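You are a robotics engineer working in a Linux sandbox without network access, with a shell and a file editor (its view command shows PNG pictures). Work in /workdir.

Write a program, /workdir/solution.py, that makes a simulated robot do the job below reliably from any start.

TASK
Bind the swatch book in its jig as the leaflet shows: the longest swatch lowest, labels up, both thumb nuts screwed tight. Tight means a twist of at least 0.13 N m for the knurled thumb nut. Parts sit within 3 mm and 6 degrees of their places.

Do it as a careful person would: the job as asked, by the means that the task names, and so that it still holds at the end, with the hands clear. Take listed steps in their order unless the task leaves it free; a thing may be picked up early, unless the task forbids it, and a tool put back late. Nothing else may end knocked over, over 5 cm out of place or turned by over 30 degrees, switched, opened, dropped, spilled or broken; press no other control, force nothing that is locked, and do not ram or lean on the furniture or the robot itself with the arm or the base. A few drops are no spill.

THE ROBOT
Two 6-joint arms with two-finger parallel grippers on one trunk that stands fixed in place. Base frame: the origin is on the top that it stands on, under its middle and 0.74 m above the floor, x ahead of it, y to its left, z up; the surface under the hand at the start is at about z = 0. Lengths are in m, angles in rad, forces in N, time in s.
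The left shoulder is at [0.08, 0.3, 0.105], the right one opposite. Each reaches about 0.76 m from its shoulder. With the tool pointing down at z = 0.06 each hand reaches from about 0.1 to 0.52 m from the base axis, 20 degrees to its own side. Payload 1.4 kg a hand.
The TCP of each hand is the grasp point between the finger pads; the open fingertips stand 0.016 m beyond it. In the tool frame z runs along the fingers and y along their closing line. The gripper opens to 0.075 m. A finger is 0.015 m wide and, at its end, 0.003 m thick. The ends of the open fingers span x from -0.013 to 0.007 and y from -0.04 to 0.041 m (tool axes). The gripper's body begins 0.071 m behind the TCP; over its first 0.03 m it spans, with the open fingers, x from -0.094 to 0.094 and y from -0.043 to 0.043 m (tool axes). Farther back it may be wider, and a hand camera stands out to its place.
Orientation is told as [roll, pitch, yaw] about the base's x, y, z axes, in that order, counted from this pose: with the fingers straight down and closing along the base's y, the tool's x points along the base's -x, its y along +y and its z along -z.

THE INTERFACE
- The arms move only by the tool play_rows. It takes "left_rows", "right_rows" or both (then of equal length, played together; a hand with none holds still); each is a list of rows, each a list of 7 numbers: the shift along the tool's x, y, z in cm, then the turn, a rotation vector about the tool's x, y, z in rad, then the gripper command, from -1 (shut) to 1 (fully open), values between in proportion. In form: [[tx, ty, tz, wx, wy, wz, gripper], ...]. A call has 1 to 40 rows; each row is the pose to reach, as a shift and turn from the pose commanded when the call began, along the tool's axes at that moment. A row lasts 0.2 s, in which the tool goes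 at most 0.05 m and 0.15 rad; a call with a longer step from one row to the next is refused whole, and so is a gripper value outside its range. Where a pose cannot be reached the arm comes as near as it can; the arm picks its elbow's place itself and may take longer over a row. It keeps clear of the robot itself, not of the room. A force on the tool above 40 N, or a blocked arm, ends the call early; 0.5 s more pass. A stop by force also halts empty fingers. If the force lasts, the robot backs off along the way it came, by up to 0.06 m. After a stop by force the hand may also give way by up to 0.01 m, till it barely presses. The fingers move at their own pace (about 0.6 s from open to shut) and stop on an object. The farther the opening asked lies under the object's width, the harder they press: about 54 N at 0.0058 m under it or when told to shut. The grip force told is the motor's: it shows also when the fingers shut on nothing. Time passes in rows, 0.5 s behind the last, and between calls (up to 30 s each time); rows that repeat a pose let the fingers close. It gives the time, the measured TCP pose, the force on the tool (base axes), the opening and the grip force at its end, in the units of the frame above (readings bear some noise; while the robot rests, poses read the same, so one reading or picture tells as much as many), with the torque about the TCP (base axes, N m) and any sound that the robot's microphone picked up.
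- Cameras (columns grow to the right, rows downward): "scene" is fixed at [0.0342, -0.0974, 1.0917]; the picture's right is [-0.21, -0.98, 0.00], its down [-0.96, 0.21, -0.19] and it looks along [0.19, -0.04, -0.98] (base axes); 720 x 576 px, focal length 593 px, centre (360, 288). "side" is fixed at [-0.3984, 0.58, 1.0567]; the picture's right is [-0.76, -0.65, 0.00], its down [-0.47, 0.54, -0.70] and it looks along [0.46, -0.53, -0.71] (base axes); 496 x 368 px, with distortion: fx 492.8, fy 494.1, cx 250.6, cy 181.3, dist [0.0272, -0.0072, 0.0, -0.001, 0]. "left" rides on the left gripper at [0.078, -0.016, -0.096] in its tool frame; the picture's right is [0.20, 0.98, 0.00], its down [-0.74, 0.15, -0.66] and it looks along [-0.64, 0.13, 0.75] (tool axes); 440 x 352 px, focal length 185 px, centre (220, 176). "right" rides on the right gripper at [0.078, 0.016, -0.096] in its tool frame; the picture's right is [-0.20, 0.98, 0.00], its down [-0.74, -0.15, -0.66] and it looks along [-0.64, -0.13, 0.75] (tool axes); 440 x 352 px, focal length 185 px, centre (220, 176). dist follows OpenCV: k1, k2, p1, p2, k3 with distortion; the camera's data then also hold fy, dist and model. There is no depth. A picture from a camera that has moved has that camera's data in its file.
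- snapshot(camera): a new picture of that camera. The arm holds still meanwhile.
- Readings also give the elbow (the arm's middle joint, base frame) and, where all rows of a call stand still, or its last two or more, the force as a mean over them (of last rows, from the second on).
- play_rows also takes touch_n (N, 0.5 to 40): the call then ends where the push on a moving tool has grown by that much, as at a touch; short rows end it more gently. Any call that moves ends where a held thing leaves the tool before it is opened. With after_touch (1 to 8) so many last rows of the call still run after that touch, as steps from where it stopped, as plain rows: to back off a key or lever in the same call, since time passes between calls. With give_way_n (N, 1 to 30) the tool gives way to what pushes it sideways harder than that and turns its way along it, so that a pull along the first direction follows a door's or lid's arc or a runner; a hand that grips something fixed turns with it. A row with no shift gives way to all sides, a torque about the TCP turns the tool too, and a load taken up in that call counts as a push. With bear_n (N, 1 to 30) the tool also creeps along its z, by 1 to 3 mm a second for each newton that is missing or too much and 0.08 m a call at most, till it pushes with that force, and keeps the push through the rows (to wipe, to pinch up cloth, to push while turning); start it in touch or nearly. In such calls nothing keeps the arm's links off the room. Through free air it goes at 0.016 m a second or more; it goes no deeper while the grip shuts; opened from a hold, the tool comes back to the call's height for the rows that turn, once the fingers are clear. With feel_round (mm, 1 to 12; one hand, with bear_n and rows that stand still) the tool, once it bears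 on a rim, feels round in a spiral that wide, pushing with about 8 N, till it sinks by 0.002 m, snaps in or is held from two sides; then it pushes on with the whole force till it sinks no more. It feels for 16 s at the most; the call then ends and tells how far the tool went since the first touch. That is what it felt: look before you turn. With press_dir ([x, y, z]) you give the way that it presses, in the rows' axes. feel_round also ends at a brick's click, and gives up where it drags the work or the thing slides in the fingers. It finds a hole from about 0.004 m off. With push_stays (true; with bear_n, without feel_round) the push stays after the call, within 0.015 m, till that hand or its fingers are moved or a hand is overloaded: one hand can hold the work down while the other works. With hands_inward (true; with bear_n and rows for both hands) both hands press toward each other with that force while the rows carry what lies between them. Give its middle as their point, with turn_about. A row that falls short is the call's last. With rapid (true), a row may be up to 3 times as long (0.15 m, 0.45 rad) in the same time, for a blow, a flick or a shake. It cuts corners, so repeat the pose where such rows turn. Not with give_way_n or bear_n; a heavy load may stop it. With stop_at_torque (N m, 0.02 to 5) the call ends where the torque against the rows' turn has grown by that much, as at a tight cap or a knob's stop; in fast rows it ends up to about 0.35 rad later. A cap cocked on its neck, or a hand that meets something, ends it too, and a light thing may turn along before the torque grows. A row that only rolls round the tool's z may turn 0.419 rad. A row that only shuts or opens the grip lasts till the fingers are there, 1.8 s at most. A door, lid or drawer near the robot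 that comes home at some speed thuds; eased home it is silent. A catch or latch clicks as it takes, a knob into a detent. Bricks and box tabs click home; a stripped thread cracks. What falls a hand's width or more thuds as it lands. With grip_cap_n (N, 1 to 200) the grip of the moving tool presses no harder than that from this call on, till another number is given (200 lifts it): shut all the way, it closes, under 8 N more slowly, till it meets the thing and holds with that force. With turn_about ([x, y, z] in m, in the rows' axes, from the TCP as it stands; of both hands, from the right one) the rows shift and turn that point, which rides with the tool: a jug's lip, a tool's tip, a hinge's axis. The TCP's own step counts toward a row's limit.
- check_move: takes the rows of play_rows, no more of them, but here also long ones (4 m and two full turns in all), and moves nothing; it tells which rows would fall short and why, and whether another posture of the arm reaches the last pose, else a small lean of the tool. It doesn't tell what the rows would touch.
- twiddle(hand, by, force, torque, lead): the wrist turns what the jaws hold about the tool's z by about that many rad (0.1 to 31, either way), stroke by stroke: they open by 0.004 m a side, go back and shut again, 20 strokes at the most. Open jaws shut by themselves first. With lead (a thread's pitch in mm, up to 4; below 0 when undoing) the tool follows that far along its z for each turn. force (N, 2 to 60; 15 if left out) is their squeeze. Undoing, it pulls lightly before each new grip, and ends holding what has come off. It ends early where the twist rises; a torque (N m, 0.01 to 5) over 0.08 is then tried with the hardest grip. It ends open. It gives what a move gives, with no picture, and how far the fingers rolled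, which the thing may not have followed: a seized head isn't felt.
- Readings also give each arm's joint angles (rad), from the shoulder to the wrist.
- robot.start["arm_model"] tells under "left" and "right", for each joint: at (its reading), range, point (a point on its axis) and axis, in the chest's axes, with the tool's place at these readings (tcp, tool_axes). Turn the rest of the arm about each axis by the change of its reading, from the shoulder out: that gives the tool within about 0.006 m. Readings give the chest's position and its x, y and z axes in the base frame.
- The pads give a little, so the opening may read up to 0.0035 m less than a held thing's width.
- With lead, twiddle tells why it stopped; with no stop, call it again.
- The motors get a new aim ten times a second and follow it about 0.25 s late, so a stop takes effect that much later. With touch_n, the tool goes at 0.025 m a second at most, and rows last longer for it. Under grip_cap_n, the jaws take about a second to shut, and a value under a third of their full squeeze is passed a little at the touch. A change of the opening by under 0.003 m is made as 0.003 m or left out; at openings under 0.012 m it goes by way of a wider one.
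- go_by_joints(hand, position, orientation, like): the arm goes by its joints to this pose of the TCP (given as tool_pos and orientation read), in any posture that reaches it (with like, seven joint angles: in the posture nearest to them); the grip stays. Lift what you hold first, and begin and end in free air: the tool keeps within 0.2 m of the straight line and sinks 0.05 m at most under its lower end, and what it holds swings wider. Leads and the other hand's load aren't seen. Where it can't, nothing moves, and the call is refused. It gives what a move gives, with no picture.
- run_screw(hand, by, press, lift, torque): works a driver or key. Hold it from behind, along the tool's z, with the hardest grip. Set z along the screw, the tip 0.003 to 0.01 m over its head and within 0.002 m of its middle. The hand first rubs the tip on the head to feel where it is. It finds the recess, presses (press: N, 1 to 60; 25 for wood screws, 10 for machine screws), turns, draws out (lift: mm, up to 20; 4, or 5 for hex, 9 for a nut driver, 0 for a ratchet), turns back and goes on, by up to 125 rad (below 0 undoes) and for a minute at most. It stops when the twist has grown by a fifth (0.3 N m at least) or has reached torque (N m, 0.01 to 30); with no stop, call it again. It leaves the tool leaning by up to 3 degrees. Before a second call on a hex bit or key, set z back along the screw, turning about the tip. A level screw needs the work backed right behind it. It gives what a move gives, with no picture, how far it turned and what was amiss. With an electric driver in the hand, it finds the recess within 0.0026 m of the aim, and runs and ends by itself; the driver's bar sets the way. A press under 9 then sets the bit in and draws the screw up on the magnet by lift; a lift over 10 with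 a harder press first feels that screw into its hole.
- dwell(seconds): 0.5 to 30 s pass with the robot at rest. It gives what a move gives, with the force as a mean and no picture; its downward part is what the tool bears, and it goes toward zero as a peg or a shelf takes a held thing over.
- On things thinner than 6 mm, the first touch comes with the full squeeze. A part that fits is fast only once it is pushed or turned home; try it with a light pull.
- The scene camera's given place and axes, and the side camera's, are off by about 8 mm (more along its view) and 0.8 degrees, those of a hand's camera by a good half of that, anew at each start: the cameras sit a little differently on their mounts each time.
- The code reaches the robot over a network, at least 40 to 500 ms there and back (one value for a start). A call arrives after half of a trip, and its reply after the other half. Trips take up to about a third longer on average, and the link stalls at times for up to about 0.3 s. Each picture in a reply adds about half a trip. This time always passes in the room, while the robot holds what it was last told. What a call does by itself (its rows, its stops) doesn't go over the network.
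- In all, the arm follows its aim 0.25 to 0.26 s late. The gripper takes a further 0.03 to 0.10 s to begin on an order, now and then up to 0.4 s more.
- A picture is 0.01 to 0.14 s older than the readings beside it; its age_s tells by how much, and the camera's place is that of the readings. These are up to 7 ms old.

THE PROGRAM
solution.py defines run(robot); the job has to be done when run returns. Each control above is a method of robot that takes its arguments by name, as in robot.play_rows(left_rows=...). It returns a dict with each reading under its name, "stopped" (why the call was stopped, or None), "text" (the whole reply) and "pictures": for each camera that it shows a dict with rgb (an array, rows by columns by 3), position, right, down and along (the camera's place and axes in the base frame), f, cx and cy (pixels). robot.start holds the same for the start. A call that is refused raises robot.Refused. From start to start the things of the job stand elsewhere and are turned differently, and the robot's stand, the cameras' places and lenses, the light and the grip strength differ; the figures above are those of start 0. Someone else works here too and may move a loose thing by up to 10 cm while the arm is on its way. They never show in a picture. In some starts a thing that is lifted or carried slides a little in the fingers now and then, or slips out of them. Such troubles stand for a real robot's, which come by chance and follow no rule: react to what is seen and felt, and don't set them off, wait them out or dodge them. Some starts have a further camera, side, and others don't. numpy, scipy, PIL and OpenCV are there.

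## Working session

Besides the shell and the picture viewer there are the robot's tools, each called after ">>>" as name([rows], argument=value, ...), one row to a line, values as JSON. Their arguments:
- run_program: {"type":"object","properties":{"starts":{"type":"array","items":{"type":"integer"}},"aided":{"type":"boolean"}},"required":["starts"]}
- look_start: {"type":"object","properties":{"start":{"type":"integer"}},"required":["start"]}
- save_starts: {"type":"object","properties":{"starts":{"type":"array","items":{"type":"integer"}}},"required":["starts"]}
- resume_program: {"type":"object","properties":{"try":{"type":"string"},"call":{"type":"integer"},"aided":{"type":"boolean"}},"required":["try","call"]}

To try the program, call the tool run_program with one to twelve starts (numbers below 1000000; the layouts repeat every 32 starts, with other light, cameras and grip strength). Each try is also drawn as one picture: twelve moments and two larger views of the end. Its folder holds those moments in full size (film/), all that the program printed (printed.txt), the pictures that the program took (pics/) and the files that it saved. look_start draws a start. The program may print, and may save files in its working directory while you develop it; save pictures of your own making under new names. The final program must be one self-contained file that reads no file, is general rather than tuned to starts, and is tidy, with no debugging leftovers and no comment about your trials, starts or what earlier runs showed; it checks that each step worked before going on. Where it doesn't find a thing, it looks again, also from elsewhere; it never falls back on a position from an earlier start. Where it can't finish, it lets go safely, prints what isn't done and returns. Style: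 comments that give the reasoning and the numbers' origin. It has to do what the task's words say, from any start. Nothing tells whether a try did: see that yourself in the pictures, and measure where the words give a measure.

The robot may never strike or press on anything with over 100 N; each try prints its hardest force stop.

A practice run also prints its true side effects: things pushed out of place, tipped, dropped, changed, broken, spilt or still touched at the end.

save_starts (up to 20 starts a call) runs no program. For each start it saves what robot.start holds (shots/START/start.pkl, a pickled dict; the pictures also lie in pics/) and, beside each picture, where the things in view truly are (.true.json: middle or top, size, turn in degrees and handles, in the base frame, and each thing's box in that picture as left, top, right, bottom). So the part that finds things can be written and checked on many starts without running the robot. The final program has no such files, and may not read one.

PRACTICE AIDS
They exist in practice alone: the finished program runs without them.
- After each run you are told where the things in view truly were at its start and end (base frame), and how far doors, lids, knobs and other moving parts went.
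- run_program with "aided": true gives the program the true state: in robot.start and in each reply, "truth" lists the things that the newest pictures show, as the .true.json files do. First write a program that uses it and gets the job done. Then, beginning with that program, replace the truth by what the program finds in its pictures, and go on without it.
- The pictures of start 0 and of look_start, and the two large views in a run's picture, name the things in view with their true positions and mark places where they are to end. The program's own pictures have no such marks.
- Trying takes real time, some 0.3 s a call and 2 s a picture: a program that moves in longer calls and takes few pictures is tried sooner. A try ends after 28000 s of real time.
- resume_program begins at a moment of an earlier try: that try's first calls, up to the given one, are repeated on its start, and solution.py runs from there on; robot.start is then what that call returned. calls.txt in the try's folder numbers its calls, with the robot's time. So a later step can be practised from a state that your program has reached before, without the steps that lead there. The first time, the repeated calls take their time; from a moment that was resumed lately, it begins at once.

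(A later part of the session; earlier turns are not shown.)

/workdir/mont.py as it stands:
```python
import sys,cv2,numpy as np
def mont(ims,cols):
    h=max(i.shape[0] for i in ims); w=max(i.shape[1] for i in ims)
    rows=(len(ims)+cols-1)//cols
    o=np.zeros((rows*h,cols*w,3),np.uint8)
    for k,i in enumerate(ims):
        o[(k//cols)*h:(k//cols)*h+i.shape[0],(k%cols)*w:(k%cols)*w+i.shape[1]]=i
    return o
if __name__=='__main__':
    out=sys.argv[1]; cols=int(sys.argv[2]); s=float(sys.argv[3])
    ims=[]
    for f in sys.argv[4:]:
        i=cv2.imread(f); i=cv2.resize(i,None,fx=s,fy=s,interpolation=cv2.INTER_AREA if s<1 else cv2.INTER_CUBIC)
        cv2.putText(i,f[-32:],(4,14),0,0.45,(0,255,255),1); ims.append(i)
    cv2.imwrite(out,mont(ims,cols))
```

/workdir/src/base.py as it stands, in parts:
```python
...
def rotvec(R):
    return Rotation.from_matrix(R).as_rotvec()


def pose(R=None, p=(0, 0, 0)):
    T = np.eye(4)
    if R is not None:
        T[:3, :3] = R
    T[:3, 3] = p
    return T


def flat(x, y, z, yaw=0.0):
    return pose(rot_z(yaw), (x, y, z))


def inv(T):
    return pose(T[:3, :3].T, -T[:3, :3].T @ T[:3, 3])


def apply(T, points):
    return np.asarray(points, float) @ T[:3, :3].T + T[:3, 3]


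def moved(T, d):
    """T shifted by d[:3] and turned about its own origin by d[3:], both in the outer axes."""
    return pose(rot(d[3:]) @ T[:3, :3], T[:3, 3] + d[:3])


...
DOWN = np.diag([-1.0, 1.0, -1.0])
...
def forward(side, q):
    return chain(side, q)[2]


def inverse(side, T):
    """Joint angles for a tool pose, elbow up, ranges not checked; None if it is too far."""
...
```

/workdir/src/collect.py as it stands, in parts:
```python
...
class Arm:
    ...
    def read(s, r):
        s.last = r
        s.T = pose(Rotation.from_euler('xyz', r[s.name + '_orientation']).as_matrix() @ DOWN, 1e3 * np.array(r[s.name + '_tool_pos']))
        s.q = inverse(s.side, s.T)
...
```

View /workdir/v/a.png

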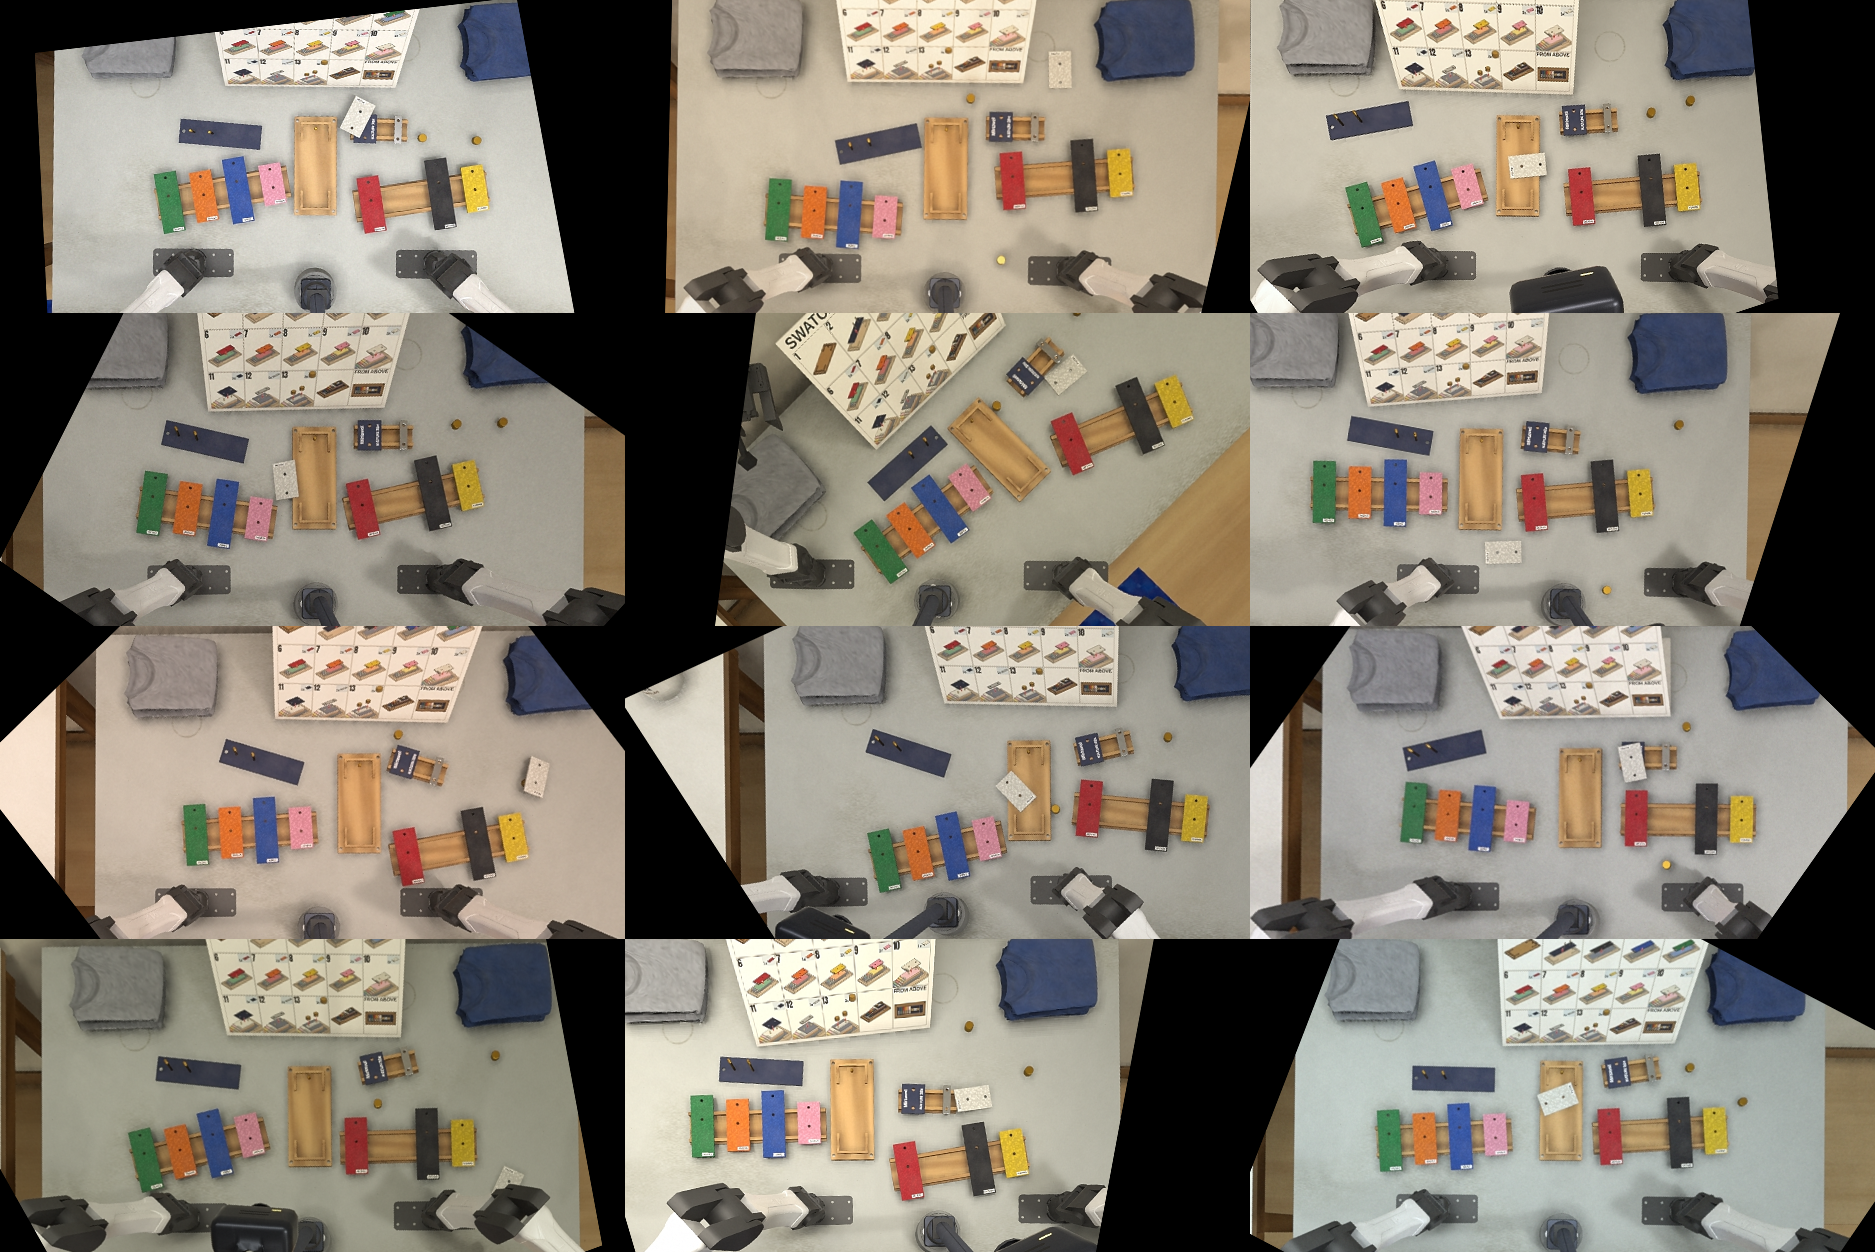

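```bash
cd /workdir; grep -v -E '^(left_|right_|chest)' runs/010_start46/printed.txt | cut -c1-260 | head -24; head -12 runs/010_start46/calls.txt | cut -c1-200; python3 mont.py v/a.png 3 0.9 runs/010_start46/pics/000_{scene,side,left}.png runs/010_start46/pics/00[1-9]_s*.png runs/010_start46/pics/000_right.png; python3 -c "
import json,glob
for f in glob.glob('shots/14/pics/*.true.json'):
  for x in json.load(open(f))['things']:
    if not any(k in x['name'] for k in ('card','nut','strip','rest','board')): print(f[-20:],x)"
```

```text
t: 2.2
left joints allow a turn about the tool's z of: [2.094, -2.094]
the left forearm leant on something, up to 13 N
stops so far: 1, the hardest at 40 N
stopped in row 4 (left hand): the force on the tool passed its limit at 40 N (the readings are from after the stop); the commanded pose is now the measured one
t: 18.2
left hand out of reach, approached as far as the arm can: row 15 (row 15: the arm would meet the robot's body; short by 0.007 m and 0.035 rad)
left joints allow a turn about the tool's z of: [0.175, -1.222]
stops so far: 1, the hardest at 40 N
t: 19.4
left hand out of reach, approached as far as the arm can: row 3 (row 3: the arm would meet the robot's body; short by 0.004 m and 0.017 rad)
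left joints allow a turn about the tool's z of: [0.0, 0.0]
stops so far: 1, the hardest at 40 N
t: 20.9
left hand out of reach, approached as far as the arm can: row 4 (row 4: joint 4 at its end (1 is at the shoulder); short by 0.011 m and 0.035 rad)
left joints allow a turn about the tool's z of: [2.443, -1.92]
stops so far: 1, the hardest at 40 N
1 1.0 s go_by_joints
2 2.2 s play_rows
3 3.2 s go_by_joints
4 8.4 s play_rows
5 8.5 s snapshot
6 8.6 s snapshot
7 10.7 s play_rows
8 10.7 s snapshot
9 12.6 s play_rows
10 12.6 s snapshot
11 14.4 s play_rows
12 14.5 s snapshot
s/000_side.true.json {'name': 'folded grey t-shirt', 'centre': [0.249, 0.405, 0.031], 'size': [0.189, 0.229, 0.021], 'yaw': 42.0, 'tilt': 0, 'foot_top_z': [0.018, 0.043], 'box': [-4, 195, 72, 271]}
s/000_side.true.json {'name': 'folded grey t-shirt', 'centre': [0.241, 0.4, 0.01], 'size': [0.189, 0.229, 0.021], 'yaw': 43.0, 'tilt': 0, 'foot_top_z': [-0.002, 0.022], 'box': [-4, 224, 76, 279]}
/000_scene.true.json {'name': 'folded grey t-shirt', 'centre': [0.249, 0.405, 0.031], 'size': [0.189, 0.229, 0.021], 'yaw': 42.0, 'tilt': 0, 'foot_top_z': [0.018, 0.043], 'box': [623, 191, 720, 298]}
/000_scene.true.json {'name': 'folded grey t-shirt', 'centre': [0.241, 0.4, 0.01], 'size': [0.189, 0.229, 0.021], 'yaw': 43.0, 'tilt': 0, 'foot_top_z': [-0.002, 0.022], 'box': [615, 190, 680, 288]}
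/000_right.true.json {'name': 'folded grey t-shirt', 'centre': [0.249, 0.405, 0.031], 'size': [0.189, 0.229, 0.021], 'yaw': 42.0, 'tilt': 0, 'foot_top_z': [0.018, 0.043]}
/000_right.true.json {'name': 'folded grey t-shirt', 'centre': [0.241, 0.4, 0.01], 'size': [0.189, 0.229, 0.021], 'yaw': 43.0, 'tilt': 0, 'foot_top_z': [-0.002, 0.022]}
s/000_left.true.json {'name': 'folded grey t-shirt', 'centre': [0.249, 0.405, 0.031], 'size': [0.189, 0.229, 0.021], 'yaw': 42.0, 'tilt': 0, 'foot_top_z': [0.018, 0.043], 'box': [216, 0, 440, 175]}
s/000_left.true.json {'name': 'folded grey t-shirt', 'centre': [0.241, 0.4, 0.01], 'size': [0.189, 0.229, 0.021], 'yaw': 43.0, 'tilt': 0, 'foot_top_z': [-0.002, 0.022], 'box': [213, 0, 281, 58]}
```

View /workdir/v/a.png

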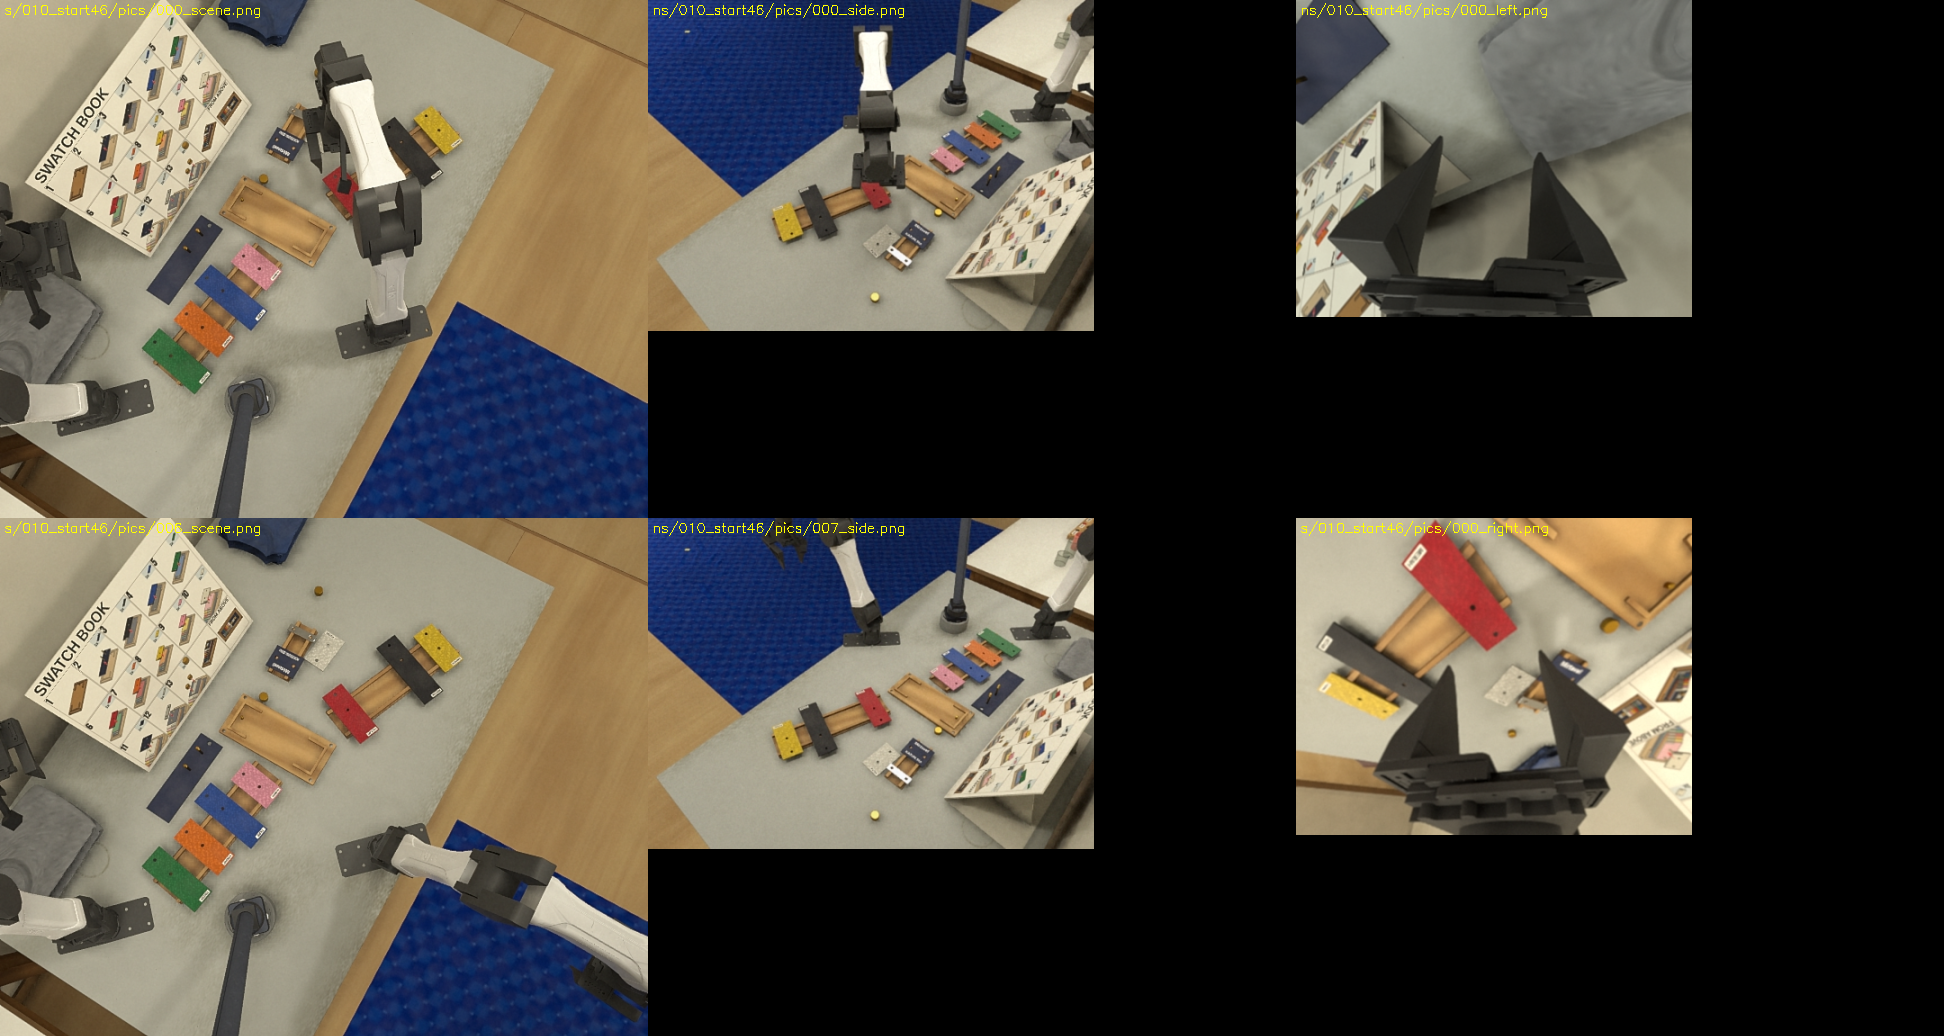

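```bash
cd /workdir; cat > data.py <<'EOF'
import pickle,glob,numpy as np
def logs():
    return {int(d.split('start')[1]):pickle.load(open(d+'/log.pkl','rb')) for d in sorted(glob.glob('runs/009_*')+glob.glob('runs/010_*'))}
EOF
python3 -c "
from data import *
import cv2
from mont import mont
L=logs()
ims=[]
for s in (33,37):
  g=[e for e in L[s]['log'] if e['tag']=='grip' and e['h']=='right']
  for e in g[1:] if s==33 else g[::2]:
    im=(255*(e['pic']['rgb'][120:300,70:400,::-1]/255)**.6).astype(np.uint8); ims.append(cv2.resize(im,None,fx=2.8,fy=2.8,interpolation=cv2.INTER_CUBIC))
cv2.imwrite('v/a.png',mont(ims,2))
exec(open('src/base.py').read())
np.set_printoptions(precision=4,suppress=True)
for s in (33,37,42):
  for h,sd in (('left',1),('right',-1)):
    e=[e for e in L[s]['log'] if e['tag']=='grip' and e['h']==h][-1]; p=e['pic']
    C=pose(np.array([p['right'],p['down'],p['along']]).T,1e3*np.array(p['position']))
    X=inv(forward(sd,e['q']))@C; print(s,h,X[:3,3],X[:3,2],X[:3,0],p['f'],p['cx'],p['cy'],e['read'][h+'_opening'],[k for k in p])
"
```

```text
33 left [ 78.2622 -16.3821 -96.641 ] [-0.6452  0.1336  0.7522] [0.2029 0.9792 0.0002] 185.1 220.0 176.0 0.0746 ['position', 'right', 'down', 'along', 'f', 'cx', 'cy', 'age_s', 'rgb']
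33 right [ 78.0089  15.8282 -96.3283] [-0.6424 -0.1333  0.7546] [-0.2017  0.9795  0.0013] 185.1 220.0 176.0 0.0746 ['position', 'right', 'down', 'along', 'f', 'cx', 'cy', 'age_s', 'rgb']
37 left [ 78.0424 -16.2484 -96.5287] [-0.6435  0.1329  0.7538] [0.2021 0.9794 0.    ] 185.1 220.0 176.0 0.0749 ['position', 'right', 'down', 'along', 'f', 'cx', 'cy', 'age_s', 'rgb']
37 right [ 77.9157  15.9799 -96.3358] [-0.6427 -0.1331  0.7544] [-0.2029  0.9792 -0.0001] 185.1 220.0 176.0 0.0749 ['position', 'right', 'down', 'along', 'f', 'cx', 'cy', 'age_s', 'rgb']
42 left [ 78.5805 -16.3788 -96.8077] [-0.6425  0.134   0.7545] [ 0.2034  0.9791 -0.0005] 185.1 220.0 176.0 0.0746 ['position', 'right', 'down', 'along', 'f', 'cx', 'cy', 'age_s', 'rgb']
42 right [ 79.0313  15.2447 -96.2959] [-0.6439 -0.1318  0.7538] [-0.2019  0.9795 -0.0013] 185.1 220.0 176.0 0.0748 ['position', 'right', 'down', 'along', 'f', 'cx', 'cy', 'age_s', 'rgb']
```

View /workdir/v/a.png

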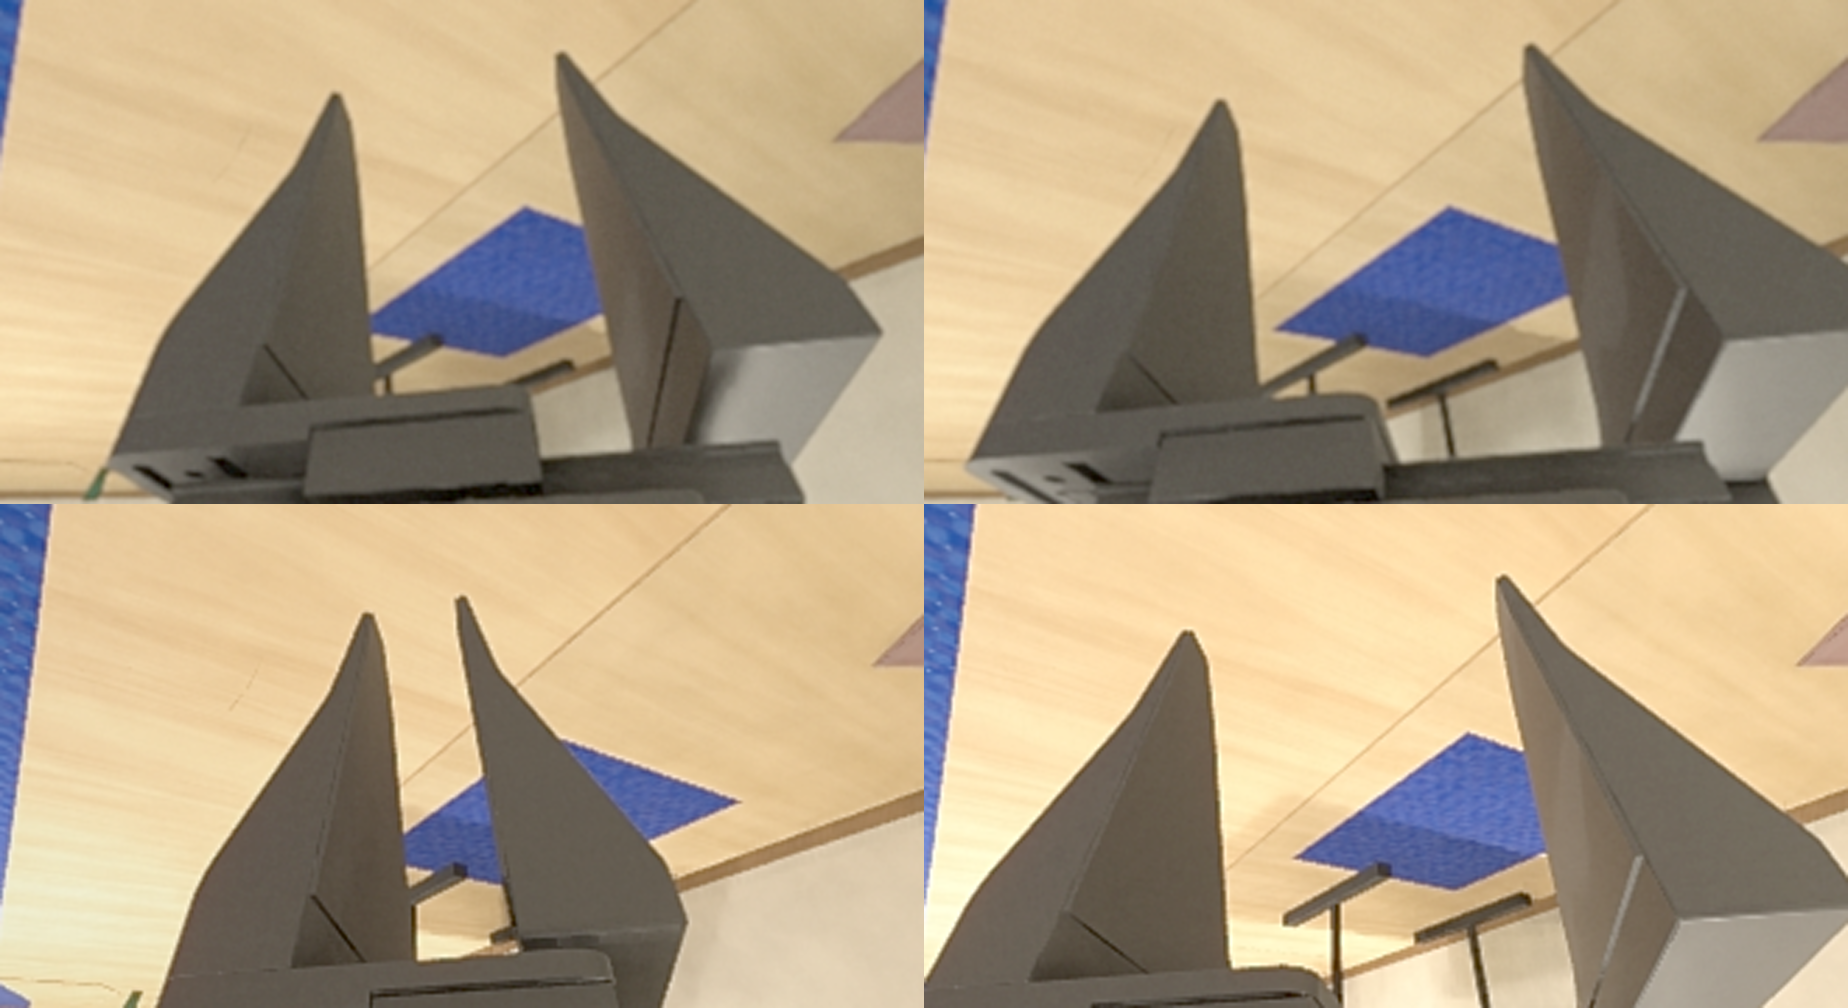

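```bash
cd /workdir; cat > /tmp/a.py <<'EOF'
import sys; sys.path.insert(0,'/workdir')
from data import *
exec(open('src/base.py').read())
np.set_printoptions(precision=5,suppress=True)
L=logs(); e=L[33]['log'][4]; print({k:v for k,v in e['pic'].items() if k!='rgb'}); print({k:v for k,v in e['read'].items() if k.startswith('left')})
for h,sd in (('left',1),('right',-1)):
    X=[]
    for s in range(32):
        d=pickle.load(open(f'shots/{s}/start.pkl','rb')); p=d['pictures'][h]
        C=pose(np.array([p['right'],p['down'],p['along']]).T,1e3*np.array(p['position'])); T=pose(Rotation.from_euler('xyz',d[h+'_orientation']).as_matrix()@DOWN,1e3*np.array(d[h+'_tool_pos']))
        Y=inv(T)@C; X.append(np.r_[Y[:3,3],rotvec(Y[:3,:3]),Y[:3,2],p['f']])
    print(np.mean(X,0),np.std(X,0))
EOF
python3 /tmp/a.py
```

```text
{'position': array([-0.1261,  0.5096,  0.2416]), 'right': array([-0.5622, -0.8259, -0.0423]), 'down': array([-0.517 ,  0.3111,  0.7974]), 'along': array([-0.6454,  0.4701, -0.602 ]), 'f': 185.1, 'cx': 220.0, 'cy': 176.0, 'age_s': 0.032}
{'left_tool_pos': [-0.2053, 0.5673, 0.1633], 'left_orientation': [0.0, -0.209, 2.344], 'left_ft_force': [4.0, -4.8, -2.7], 'left_mean force': [4.18, -4.34, -3.11], 'left_wrist_torque': [0.03, 0.04, -0.11], 'left_opening': 0.0746, 'left_grasp_force': 0.2, 'left_joint angles': [-2.353, 0.407, 0.0, 1.164, 1.361, 1.569, -0.009], 'left_elbow': [-0.0281, 0.3879, 0.347], "left joints allow a turn about the tool's z of": [2.094, -2.094]}
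[ 78.32481 -16.17299 -96.65669  -0.59911  -0.48822   1.30395  -0.64292
   0.13282   0.75432 185.1    ] [0.29839 0.31821 0.17452 0.00106 0.00116 0.00098 0.00092 0.00089 0.00076
 0.     ]
[ 78.19782  16.10169 -96.27641  -0.5144   -0.63259   1.68996  -0.64271
  -0.13353   0.75438 185.1    ] [0.68244 0.42603 0.60116 0.00111 0.00112 0.001   0.00083 0.00093 0.0007
 0.     ]
```

```bash
cd /workdir; cat > /tmp/a.py <<'EOF'
import sys; sys.path.insert(0,'/workdir')
from data import *
exec(open('src/base.py').read())
np.set_printoptions(precision=2,suppress=True,linewidth=200)
L=logs()
for h,sd in (('left',1),('right',-1)):
  A=[]
  for s in L:
    X=[];Q=[]
    for e in L[s]['log']:
        if e['cam']!=h: continue
        p=e['pic'];d=e['read']
        C=pose(np.array([p['right'],p['down'],p['along']]).T,1e3*np.array(p['position'])); T=pose(Rotation.from_euler('xyz',d[h+'_orientation']).as_matrix()@DOWN,1e3*np.array(d[h+'_tool_pos']))
        Y=inv(T)@C; X.append(np.r_[Y[:3,3],1e3*rotvec(Y[:3,:3])])
        j=np.array(d[h+'_joint angles']); a=np.array([-sd*j[0],j[1],j[3]-pi/2,j[4],sd*(j[5]-pi/2),-sd*j[6]]); Q.append(1e3*(a-inverse(sd,T)))
    A+=X
    if s<37: print(h,s,np.mean(X,0),np.std(X,0),'q',np.mean(Q,0),np.std(Q,0))
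  print(np.median(A,0),np.std(A,0))
for s in (33,):
  for e in L[s]['log']:
    if e['cam']=='right':
        p=e['pic'];d=e['read'];h='right'
        C=pose(np.array([p['right'],p['down'],p['along']]).T,1e3*np.array(p['position'])); T=pose(Rotation.from_euler('xyz',d[h+'_orientation']).as_matrix()@DOWN,1e3*np.array(d[h+'_tool_pos']))
        Y=inv(T)@C; print(e['tag'],Y[:3,3],1e3*rotvec(Y[:3,:3]),p['position']*1e3,d[h+'_tool_pos'],d[h+'_joint angles'])
EOF
python3 /tmp/a.py
```

```text
left 32 [  78.3   -16.22  -96.79 -600.05 -490.37 1304.09] [0.39 0.12 0.1  0.39 2.26 0.9 ] q [ 0.03 -0.6   0.47 -0.64  0.28  0.12] [0.81 0.72 0.49 0.69 0.64 0.65]
left 33 [  78.13  -16.35  -96.62 -601.54 -488.7  1303.32] [0.12 0.1  0.09 0.35 1.76 0.34] q [ 0.29 -0.58  1.18 -0.94  0.18  0.3 ] [0.53 0.73 0.98 0.75 1.24 0.82]
left 34 [  78.14  -16.3   -96.66 -599.97 -487.73 1303.38] [0.36 0.28 0.17 1.77 1.06 0.77] q [-0.17  0.06  0.11 -0.16  0.24  0.27] [0.8  0.8  1.02 0.97 0.78 0.16]
left 35 [  78.17  -16.15  -96.57 -599.22 -488.9  1303.73] [0.26 0.19 0.19 0.47 0.5  0.78] q [ 0.08 -0.41  0.92 -0.55 -0.34  0.19] [0.58 1.2  0.94 0.88 0.49 0.77]
left 36 [  78.11  -16.71  -96.83 -599.46 -488.34 1304.36] [0.27 0.11 0.18 1.   0.91 0.38] q [ 0.52 -0.08 -0.88  0.18 -0.33  0.26] [0.47 0.55 1.27 1.31 0.87 0.87]
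[  78.19  -16.25  -96.64 -599.3  -488.29 1303.91] [0.45 0.29 0.44 1.4  1.39 1.01]
right 32 [  78.17   16.46  -96.4  -514.81 -631.48 1691.69] [0.51 0.48 0.09 1.85 1.67 1.14] q [-0.33  0.22 -0.35 -0.07  0.43 -0.44] [0.72 1.09 1.66 1.18 0.75 0.52]
right 33 [  78.54   16.15  -96.39 -514.95 -631.29 1689.67] [0.48 0.3  0.17 1.24 1.08 1.1 ] q [-0.06 -0.26  0.36 -0.33  0.14 -0.31] [0.48 1.32 1.89 1.43 0.69 0.73]
right 34 [  78.42   15.95  -96.41 -514.35 -632.41 1690.14] [0.76 0.16 0.18 1.4  1.18 0.53] q [-0.33 -0.01  0.42 -0.32  0.18  0.26] [0.29 0.62 0.95 1.17 0.76 0.81]
right 35 [  78.16   16.01  -96.52 -514.69 -632.07 1690.09] [0.65 0.45 0.17 1.26 0.7  0.6 ] q [ 0.13  0.37 -0.42  0.79 -0.15 -0.54] [0.61 1.04 1.3  1.1  0.4  0.99]
right 36 [  78.46   16.57  -96.5  -514.23 -632.93 1690.29] [0.24 0.53 0.18 0.48 0.84 0.74] q [ 0.72 -0.17  0.06  0.01 -0.47 -0.23] [0.74 0.61 0.55 0.58 0.88 0.66]
[  78.16   16.21  -96.43 -514.68 -632.3  1689.93] [0.56 0.53 0.24 1.34 1.27 1.12]
grip [ 77.94  15.76 -96.31] [-513.3  -632.51 1688.3 ] [-127.  -511.2  240.1] [-0.2054, -0.5687, 0.1617] [-2.349, 0.417, 0.0, 1.155, 1.365, 1.571, -0.005]
grip [ 77.94  15.76 -96.31] [-513.65 -632.76 1688.04] [-127.  -511.3  240.1] [-0.2054, -0.5688, 0.1617] [-2.349, 0.417, 0.0, 1.154, 1.365, 1.573, -0.005]
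grip [ 78.01  15.83 -96.33] [-513.64 -632.37 1688.43] [-127.  -511.4  240.1] [-0.2055, -0.5689, 0.1617] [-2.349, 0.419, 0.0, 1.154, 1.365, 1.571, -0.005]
black swatch card [ 78.79  16.35 -96.16] [-515.73 -631.28 1691.04] [ 224.  -300.7  168.9] [0.3159, -0.322, 0.0863] [-0.094, -0.028, 0.0, 1.993, 1.016, 1.553, -0.024]
yellow swatch card [ 79.06  16.27 -96.53] [-515.54 -629.75 1689.89] [ 190.4 -386.9  167.8] [0.2826, -0.4119, 0.0859] [-0.428, -0.07, 0.0, 2.033, 1.016, 1.536, -0.356]
white swatch card [ 78.01  16.66 -96.48] [-517.48 -632.35 1688.91] [ 148.7 -176.8  166.2] [0.139, -0.0815, 0.0856] [1.283, -0.161, 0.0, 2.114, 1.021, 1.504, -0.597]
header card [ 79.19  16.22 -96.28] [-516.22 -630.33 1690.31] [ 321.5 -129.2  164.5] [0.4071, -0.1682, 0.0811] [0.328, 0.396, 0.0, 1.506, 1.1, 1.641, 0.597]
binding strip [ 78.67  16.54 -96.73] [-514.46 -629.84 1691.15] [ 324.3 -204.9  173.1] [0.4081, -0.2497, 0.0907] [0.124, 0.321, 0.0, 1.571, 1.1, 1.641, 0.435]
knurled thumb nut [ 78.98  16.06 -96.2 ] [-514.84 -630.72 1690.15] [ 327.5 -380.1  165.7] [0.4072, -0.4302, 0.0827] [-0.351, 0.417, 0.0, 1.473, 1.101, 1.592, 0.017]
knurled thumb nut [ 78.78  16.09 -96.53] [-514.63 -631.03 1690.49] [ 327.9 -369.5  170.4] [0.4107, -0.4166, 0.0885] [-0.314, 0.394, 0.0, 1.48, 1.101, 1.59, 0.016]
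```

```bash
cd /workdir; cat > /tmp/a.py <<'EOF'
import sys; sys.path.insert(0,'/workdir')
from data import *
exec(open('src/base.py').read())
np.set_printoptions(precision=2,suppress=True,linewidth=200)
L=logs()
def X0(sd):
    al=np.array([-.6428,.1332*sd,.7544]); al/=np.linalg.norm(al); r=np.array([al[1],-al[0],0]); r/=np.linalg.norm(r)
    return pose(np.array([r,np.cross(al,r),al]).T,(78.2,-16.2*sd,-96.5))
for h,sd in (('left',1),('right',-1)):
  Q=[];Q2=[];Q3=[]
  for s in L:
    for e in L[s]['log']:
        if e['cam']!=h or e['tag']=='grip' or s==46: continue
        p=e['pic'];d=e['read']
        C=pose(np.array([p['right'],p['down'],p['along']]).T,1e3*np.array(p['position'])); T=pose(Rotation.from_euler('xyz',d[h+'_orientation']).as_matrix()@DOWN,1e3*np.array(d[h+'_tool_pos']))
        j=np.array(d[h+'_joint angles']); a=np.array([-sd*j[0],j[1],j[3]-pi/2,j[4],sd*(j[5]-pi/2),-sd*j[6]]); Q.append(1e3*(a-inverse(sd,T))); Q2.append(1e3*(a-inverse(sd,C@inv(X0(sd)))))
  Q=np.array(Q);Q2=np.array(Q2)
  print(h,len(Q),'j-pose',Q.mean(0),Q.std(0),'\n j-cam',Q2.mean(0),Q2.std(0),'\n pose-cam',(Q-Q2).std(0))
EOF
python3 /tmp/a.py
```

```text
left 38 j-pose [-0.    0.16  0.25 -0.12  0.05  0.07] [0.61 0.78 0.87 0.88 0.91 0.99] 
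 j-cam [ 0.3  -0.4   1.21 -0.57 -0.18  0.14] [1.4  2.46 2.42 2.21 1.05 1.34] 
 pose-cam [1.34 2.47 2.6  1.99 1.1  1.27]
right 96 j-pose [-0.18 -0.17  0.25 -0.14  0.09 -0.15] [0.72 1.01 1.19 1.11 0.87 0.9 ] 
 j-cam [-0.27 -0.05 -0.26  0.33 -0.29 -0.48] [1.93 2.02 2.35 1.43 1.07 2.08] 
 pose-cam [2.04 2.21 2.7  1.56 1.24 2.29]
```

```bash
cd /workdir; cat > src/view.py <<'EOF'


class View:
    """A picture with its camera, as an ideal pinhole."""

    def __init__(self, picture):
        self.focal = np.array([picture['f'], picture.get('fy') or picture['f']])
        self.centre = np.array([picture['cx'], picture['cy']]) - 0.5
        self.rgb = np.asarray(picture['rgb'], np.float32)
        self.hidden = np.zeros(self.rgb.shape[:2], np.uint8)
        if np.any(picture.get('dist')):
            K = np.array([[self.focal[0], 0, self.centre[0]], [0, self.focal[1], self.centre[1]], [0, 0, 1]])
            lens = np.array(picture['dist'], float)
            self.rgb = cv2.undistort(self.rgb, K, lens)
            self.hidden = (cv2.undistort(self.hidden + 255, K, lens) < 255).astype(np.uint8)
        self.hidden[:3] = self.hidden[-3:] = self.hidden[:, :3] = self.hidden[:, -3:] = 1
        axes = np.array([picture['right'], picture['down'], picture['along']]).T
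        self.T = pose(Rotation.from_matrix(axes).as_matrix(), 1e3 * np.array(picture['position']))
        # The grey table fills most of the mid-bright, nearly colourless pixels: it is the white balance.
        pixels = self.rgb[::3, ::3].reshape(-1, 3)
        grey = (pixels.min(1) > 0.68 * pixels.max(1)) & (pixels.max(1) > 95)
        self.grey = np.median(pixels[grey], axis=0) if grey.sum() > 50 else np.full(3, 165.0)

    def pixel(self, points):
        """Where points in the camera's frame show."""
        return points[..., :2] / np.maximum(points[..., 2:], 1.0) * self.focal + self.centre

    def shows(self, uv):
        h, w = self.hidden.shape
        return self.hidden[np.clip(uv[..., 1], 0, h - 1).astype(int), np.clip(uv[..., 0], 0, w - 1).astype(int)] == 0

    def sample(self, uv):
        return lookup(self.rgb, uv)

    def tint(self, rgb):
        """Brightness, red against green and green against blue: logarithms, taken against the table."""
        return np.log(rgb / self.grey + 0.08) @ np.array([[1 / 3, 1, 0], [1 / 3, -1, 1], [1 / 3, 0, -1]], np.float32)


def lookup(image, uv):
    """Bilinear samples of an image, for an array of places of any shape."""
    places = np.asarray(uv, np.float32).reshape(-1, 2)
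    count = len(places)
    places = np.resize(places, (count // 1024 + 1, 1024, 2))
    values = cv2.remap(image, places, None, cv2.INTER_LINEAR, borderMode=cv2.BORDER_REPLICATE)
    return values.reshape((-1,) + image.shape[2:])[:count].reshape(np.shape(uv)[:-1] + image.shape[2:])


def find_edges(view, uv, normal, reach):
    """Offset of the colour step next to each point, along its normal, and the step's strength."""
    steps = np.arange(-reach - 2.5, reach + 2.6, 0.5)
    line = uv[:, None] + steps[:, None] * normal[:, None]
    along = normal[:, None, ::-1] * [-0.7, 0.7]
    profile = (view.sample(line - along) + view.sample(line) + view.sample(line + along)) / 3
    slope = np.linalg.norm(profile[:, 4:] - profile[:, :-4], axis=2)
    peak = (slope[:, 1:-1] >= slope[:, :-2]) & (slope[:, 1:-1] >= slope[:, 2:])
    # Among clear steps the nearest one wins, so that a stronger step further off does not capture the point.
    merit = peak * slope[:, 1:-1] / (slope[:, 1:-1] + 40) * np.exp(-0.5 * (steps[3:-3] / reach) ** 2)
    rows, best = np.arange(len(uv)), merit.argmax(1)
    strength = slope[rows, best + 1] * (merit.max(1) > 0)
    # Lenses blur in linear light, so the step's middle is found there.
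    window = np.clip(best[:, None] + np.arange(-2, 9), 0, len(steps) - 1)
    light = (profile[rows[:, None], window] / 255) ** 2.2
    before, after = light[:, :2].mean(1), light[:, -2:].mean(1)
    level = (light * ((after - before) / (after + before + 0.004) ** 2)[:, None]).sum(2)
    rise = level[:, 2:] - level[:, :-2]
    rise = np.maximum(rise - 0.35 * rise.max(1, keepdims=True), 0) + 1e-12
    return (rise * steps[window][:, 1:-1]).sum(1) / rise.sum(1), strength


def nominal_mount(side):
    along = np.array([-0.6428, 0.1332 * side, 0.7544])
    right = np.array([along[1], -along[0], 0]) / hypot(*along[:2])
    return pose(Rotation.from_matrix(np.array([right, np.cross(along, right), along]).T).as_matrix(), (78.2, -16.2 * side, -96.5))
EOF
cat > ffit.py <<'EOF'
from data import *
exec(open('src/base.py').read()+open('src/view.py').read())
from mont import mont
np.set_printoptions(precision=2,suppress=True,linewidth=200)
L=logs(); sets=[]
print({(c,p.get('model')) for s in L for e in L[s]['log'] for c,p in [(e['cam'],e['pic'])]})
for s in L:
    for h,sd in (('left',1),('right',-1)):
        if s!=46: sets.append((sd,[(View(e['pic']),e['read'][h+'_opening']*1e3) for e in L[s]['log'] if e['tag']=='grip' and e['h']==h][1:]))
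for s in range(32):
    d=pickle.load(open(f'shots/{s}/start.pkl','rb'))
    for h,sd in (('left',1),('right',-1)): sets.append((sd,[(View(d['pictures'][h]),d[h+'_opening']*1e3)]))
# polyline: inner far base, inner far knee, tip inner, tip outer, outer knee, outer base   (x, w, z)
V0=np.array([[-50,0,-50],[-13,0,10],[1,0,16],[4,2,15],[8,5,-3],[30,20,-50.]])
v=sets[30][1][0][0]; X=nominal_mount(1)
def ray(u,y): 
    d=X[:3,:3]@np.r_[(np.array(u)-v.centre)/v.focal,1]; return X[:3,3]+d*(y-X[1,3])/d[1]
print([ray(u,-37.5-w) for u,w in [((144,267),0),((168,147),0),((168,136),0),((165,137),2),((150,159),4),((73,212),20)]])
print([ray(u,37.5+w) for u,w in [((260,252),0),((266,164),0),((271,154),0),((274,155),2),((290,184),4),((335,228),20)]])
NP=[14,3,1,6,12]
def pts(V,op):
    P=[];Tn=[]
    for sg in (1,-1):
        W=V*[1,sg,1]+[0,sg*op/2,0]
        for i,n in enumerate(NP):
            t=(np.arange(n)+.5)/n*.9+.05; P.append(W[i]+t[:,None]*(W[i+1]-W[i])); Tn.append(np.tile((W[i+1]-W[i])/np.linalg.norm(W[i+1]-W[i])*sg,(n,1)))
    return np.vstack(P),np.vstack(Tn)
def cam(sd,d): return inv(moved(nominal_mount(sd),d*[1,1,1,.01,.01,.01]))
def proj(v,C,P,Tn):
    u=v.pixel(apply(C,P)); t=v.pixel(apply(C,P+Tn*.1))-u; t/=np.linalg.norm(t,axis=1)[:,None]; return u,t[:,::-1]*[-1,1]
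import sys
try: V,D=pickle.load(open('ffit.pkl','rb')); sched=[3,2,2,1.5,1.5]
except:
    V=np.array([[-43,0,-30],[-7,0,12],[1,0,16],[4,2,15],[8,5,-3],[24,19,-42.]]); V=eval(sys.argv[1]) if len(sys.argv)>1 else sys.exit()
    V=np.array(V,float); D=[]; rng=np.random.default_rng(0)
    for sd,vs in sets:
        v,op=vs[-1]; P,Tn=pts(V,op); g=cv2.GaussianBlur((v.rgb.max(2)<95).astype(np.float32),(0,0),1.5)
        def sc(d):
            u,n=proj(v,cam(sd,d),P,Tn); return abs((lookup(g,u+2*n)-lookup(g,u-2*n)).sum())-.01*(d**2).sum()
        d=np.zeros(6);b=sc(d)
        for it in range(600):
            d2=d+np.r_[rng.normal(size=3)*rng.choice([.5,1,2,5]),0,0,0]; s2=sc(d2)
            if s2>b: d,b=d2,s2
        D.append(d)
    D=np.array(D); sched=[6,5,4,3,3,2,2,1.5]
V0=V.copy()
for K in sched:
    M=[]
    for (sd,vs),d in zip(sets,D):
        m=[]
        for v,op in vs:
            u,n=proj(v,cam(sd,d),*pts(V,op)); o,s=find_edges(v,u,n,K); m.append((u+o[:,None]*n,n,(s>20)*v.shows(u)))
        M.append(m)
    def F(V,D): return [np.concatenate([((v.pixel(apply(cam(sd,d),pts(V,op)[0]))-a)*n).sum(1)[ok] for (v,op),(a,n,ok) in zip(vs,m)]) for (sd,vs),d,m in zip(sets,D,M)]
    for it in range(2):
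        rs=F(V,D); r=np.concatenate(rs); vi=np.concatenate([np.full(len(a),k) for k,a in enumerate(rs)]); J=np.zeros((len(r),V.size+D.size))
        for j in range(V.size): W=V.copy(); W.flat[j]+=.01; J[:,j]=(np.concatenate(F(W,D))-r)/.01
        for j in range(6): E=D.copy(); E[:,j]+=.01; J[np.arange(len(r)),V.size+j+6*vi]=(np.concatenate(F(V,E))-r)/.01
        w=1/(1+(r/(K/5))**2)/.4**2; sv=np.tile([3,3,3.],(len(V),1)); sv[:3,1]=.5; sv[0,2]=sv[-1,2]=.01
        sg=np.r_[sv.ravel(),np.tile([3,3,3,.5,.5,.5],len(D))]; H=J.T@(J*w[:,None])+np.diag(1/sg**2)
        dx=-np.linalg.solve(H,J.T@(w*r)+np.r_[(V-V0).ravel(),D.ravel()]/sg**2); V=V+dx[:V.size].reshape(-1,3); D=D+dx[V.size:].reshape(-1,6)
    print(K,np.median(abs(r)))
print(V); sdv=np.array([s[0] for s in sets]); print('mean',D[sdv>0].mean(0),D[sdv<0].mean(0),'std',D.std(0),'max',abs(D).max(0)); print(np.array([np.median(abs(a)) for a in rs]))
pickle.dump((V,D),open('ffit.pkl','wb')); ims=[]
for k in (0,1,5,8,40,41):
    sd,vs=sets[k]; v,op=vs[-1]; u,n=proj(v,cam(sd,D[k]),*pts(V,op)); im=cv2.resize(v.rgb[...,::-1].astype(np.uint8),None,fx=2,fy=2)
    for p,q in zip(u,n): cv2.circle(im,(int(p[0]*2+1),int(p[1]*2+1)),1,(0,255,0),-1); cv2.circle(im,(int((p[0]+3*q[0])*2+1),int((p[1]+3*q[1])*2+1)),0,(0,0,255),-1)
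    ims.append(im[220:560,100:780])
cv2.imwrite('v/a.png',mont(ims,2))
EOF
rm -f ffit.pkl; python3 ffit.py
```

```text
{('side', 'radial'), ('right', None), ('scene', None), ('left', None)}
[array([-43.73, -37.5 , -48.44]), array([  1.6 , -37.5 ,  15.42]), array([ 11.09, -37.5 ,  14.33]), array([  9.79, -39.5 ,  14.54]), array([ 11.6 , -41.5 , -13.61]), array([ 14.12, -57.5 , -54.3 ])]
[array([-39.96,  37.5 , -33.34]), array([-1.1 , 37.5 , 19.01]), array([ 8.9, 37.5, 18.5]), array([ 9.19, 39.5 , 17.37]), array([ 10.8 ,  41.5 , -15.07]), array([ 10.3 ,  57.5 , -43.33])]
```

```bash
cd /workdir; time python3 ffit.py "[[-36,0,-30],[0,0,16],[9.5,0,16],[9.5,2,16],[11,4,-14],[12,19,-46]]"
```

```text
{('right', None), ('scene', None), ('side', 'radial'), ('left', None)}
[array([-43.73, -37.5 , -48.44]), array([  1.6 , -37.5 ,  15.42]), array([ 11.09, -37.5 ,  14.33]), array([  9.79, -39.5 ,  14.54]), array([ 11.6 , -41.5 , -13.61]), array([ 14.12, -57.5 , -54.3 ])]
[array([-39.96,  37.5 , -33.34]), array([-1.1 , 37.5 , 19.01]), array([ 8.9, 37.5, 18.5]), array([ 9.19, 39.5 , 17.37]), array([ 10.8 ,  41.5 , -15.07]), array([ 10.3 ,  57.5 , -43.33])]
6 0.1186255084163983
5 0.09394778882188512
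4 0.08703319877791058
3 0.08563867916616488
3 0.08505766652038492
2 0.08355999238365318
2 0.0832104849392363
1.5 0.08236773574340917
[[-44.79   1.61 -30.  ]
 [ -6.29  -0.46  13.43]
 [  6.41   0.16  15.61]
 [  6.42   2.97  14.16]
 [  6.68   7.49 -12.44]
 [  6.77  21.44 -46.  ]]
mean [ 0.58 -0.23 -0.44 -0.06 -0.09  0.06] [ 0.07 -1.34  0.26  0.01  0.1   0.03] std [3.75 3.05 4.38 0.42 0.36 0.28] max [10.89  8.65 11.15  1.21  0.96  0.8 ]
[0.1  0.05 0.09 0.06 0.1  0.08 0.11 0.06 0.1  0.05 0.11 0.07 0.13 0.08 0.11 0.06 0.13 0.07 0.12 0.07 0.11 0.06 0.09 0.05 0.11 0.06 0.11 0.08 0.12 0.06 0.05 0.09 0.11 0.09 0.09 0.08 0.08 0.08 0.06
 0.09 0.06 0.09 0.09 0.09 0.06 0.06 0.05 0.1  0.08 0.1  0.09 0.08 0.11 0.09 0.11 0.07 0.08 0.07 0.07 0.09 0.08 0.06 0.06 0.07 0.15 0.08 0.09 0.09 0.09 0.08 0.09 0.08 0.08 0.08 0.09 0.06 0.09 0.08
 0.06 0.07 0.06 0.08 0.07 0.09 0.08 0.09 0.09 0.08 0.1  0.08 0.1  0.07 0.09 0.09]
real	0m58.867s
user	0m57.769s
sys	0m3.932s
```

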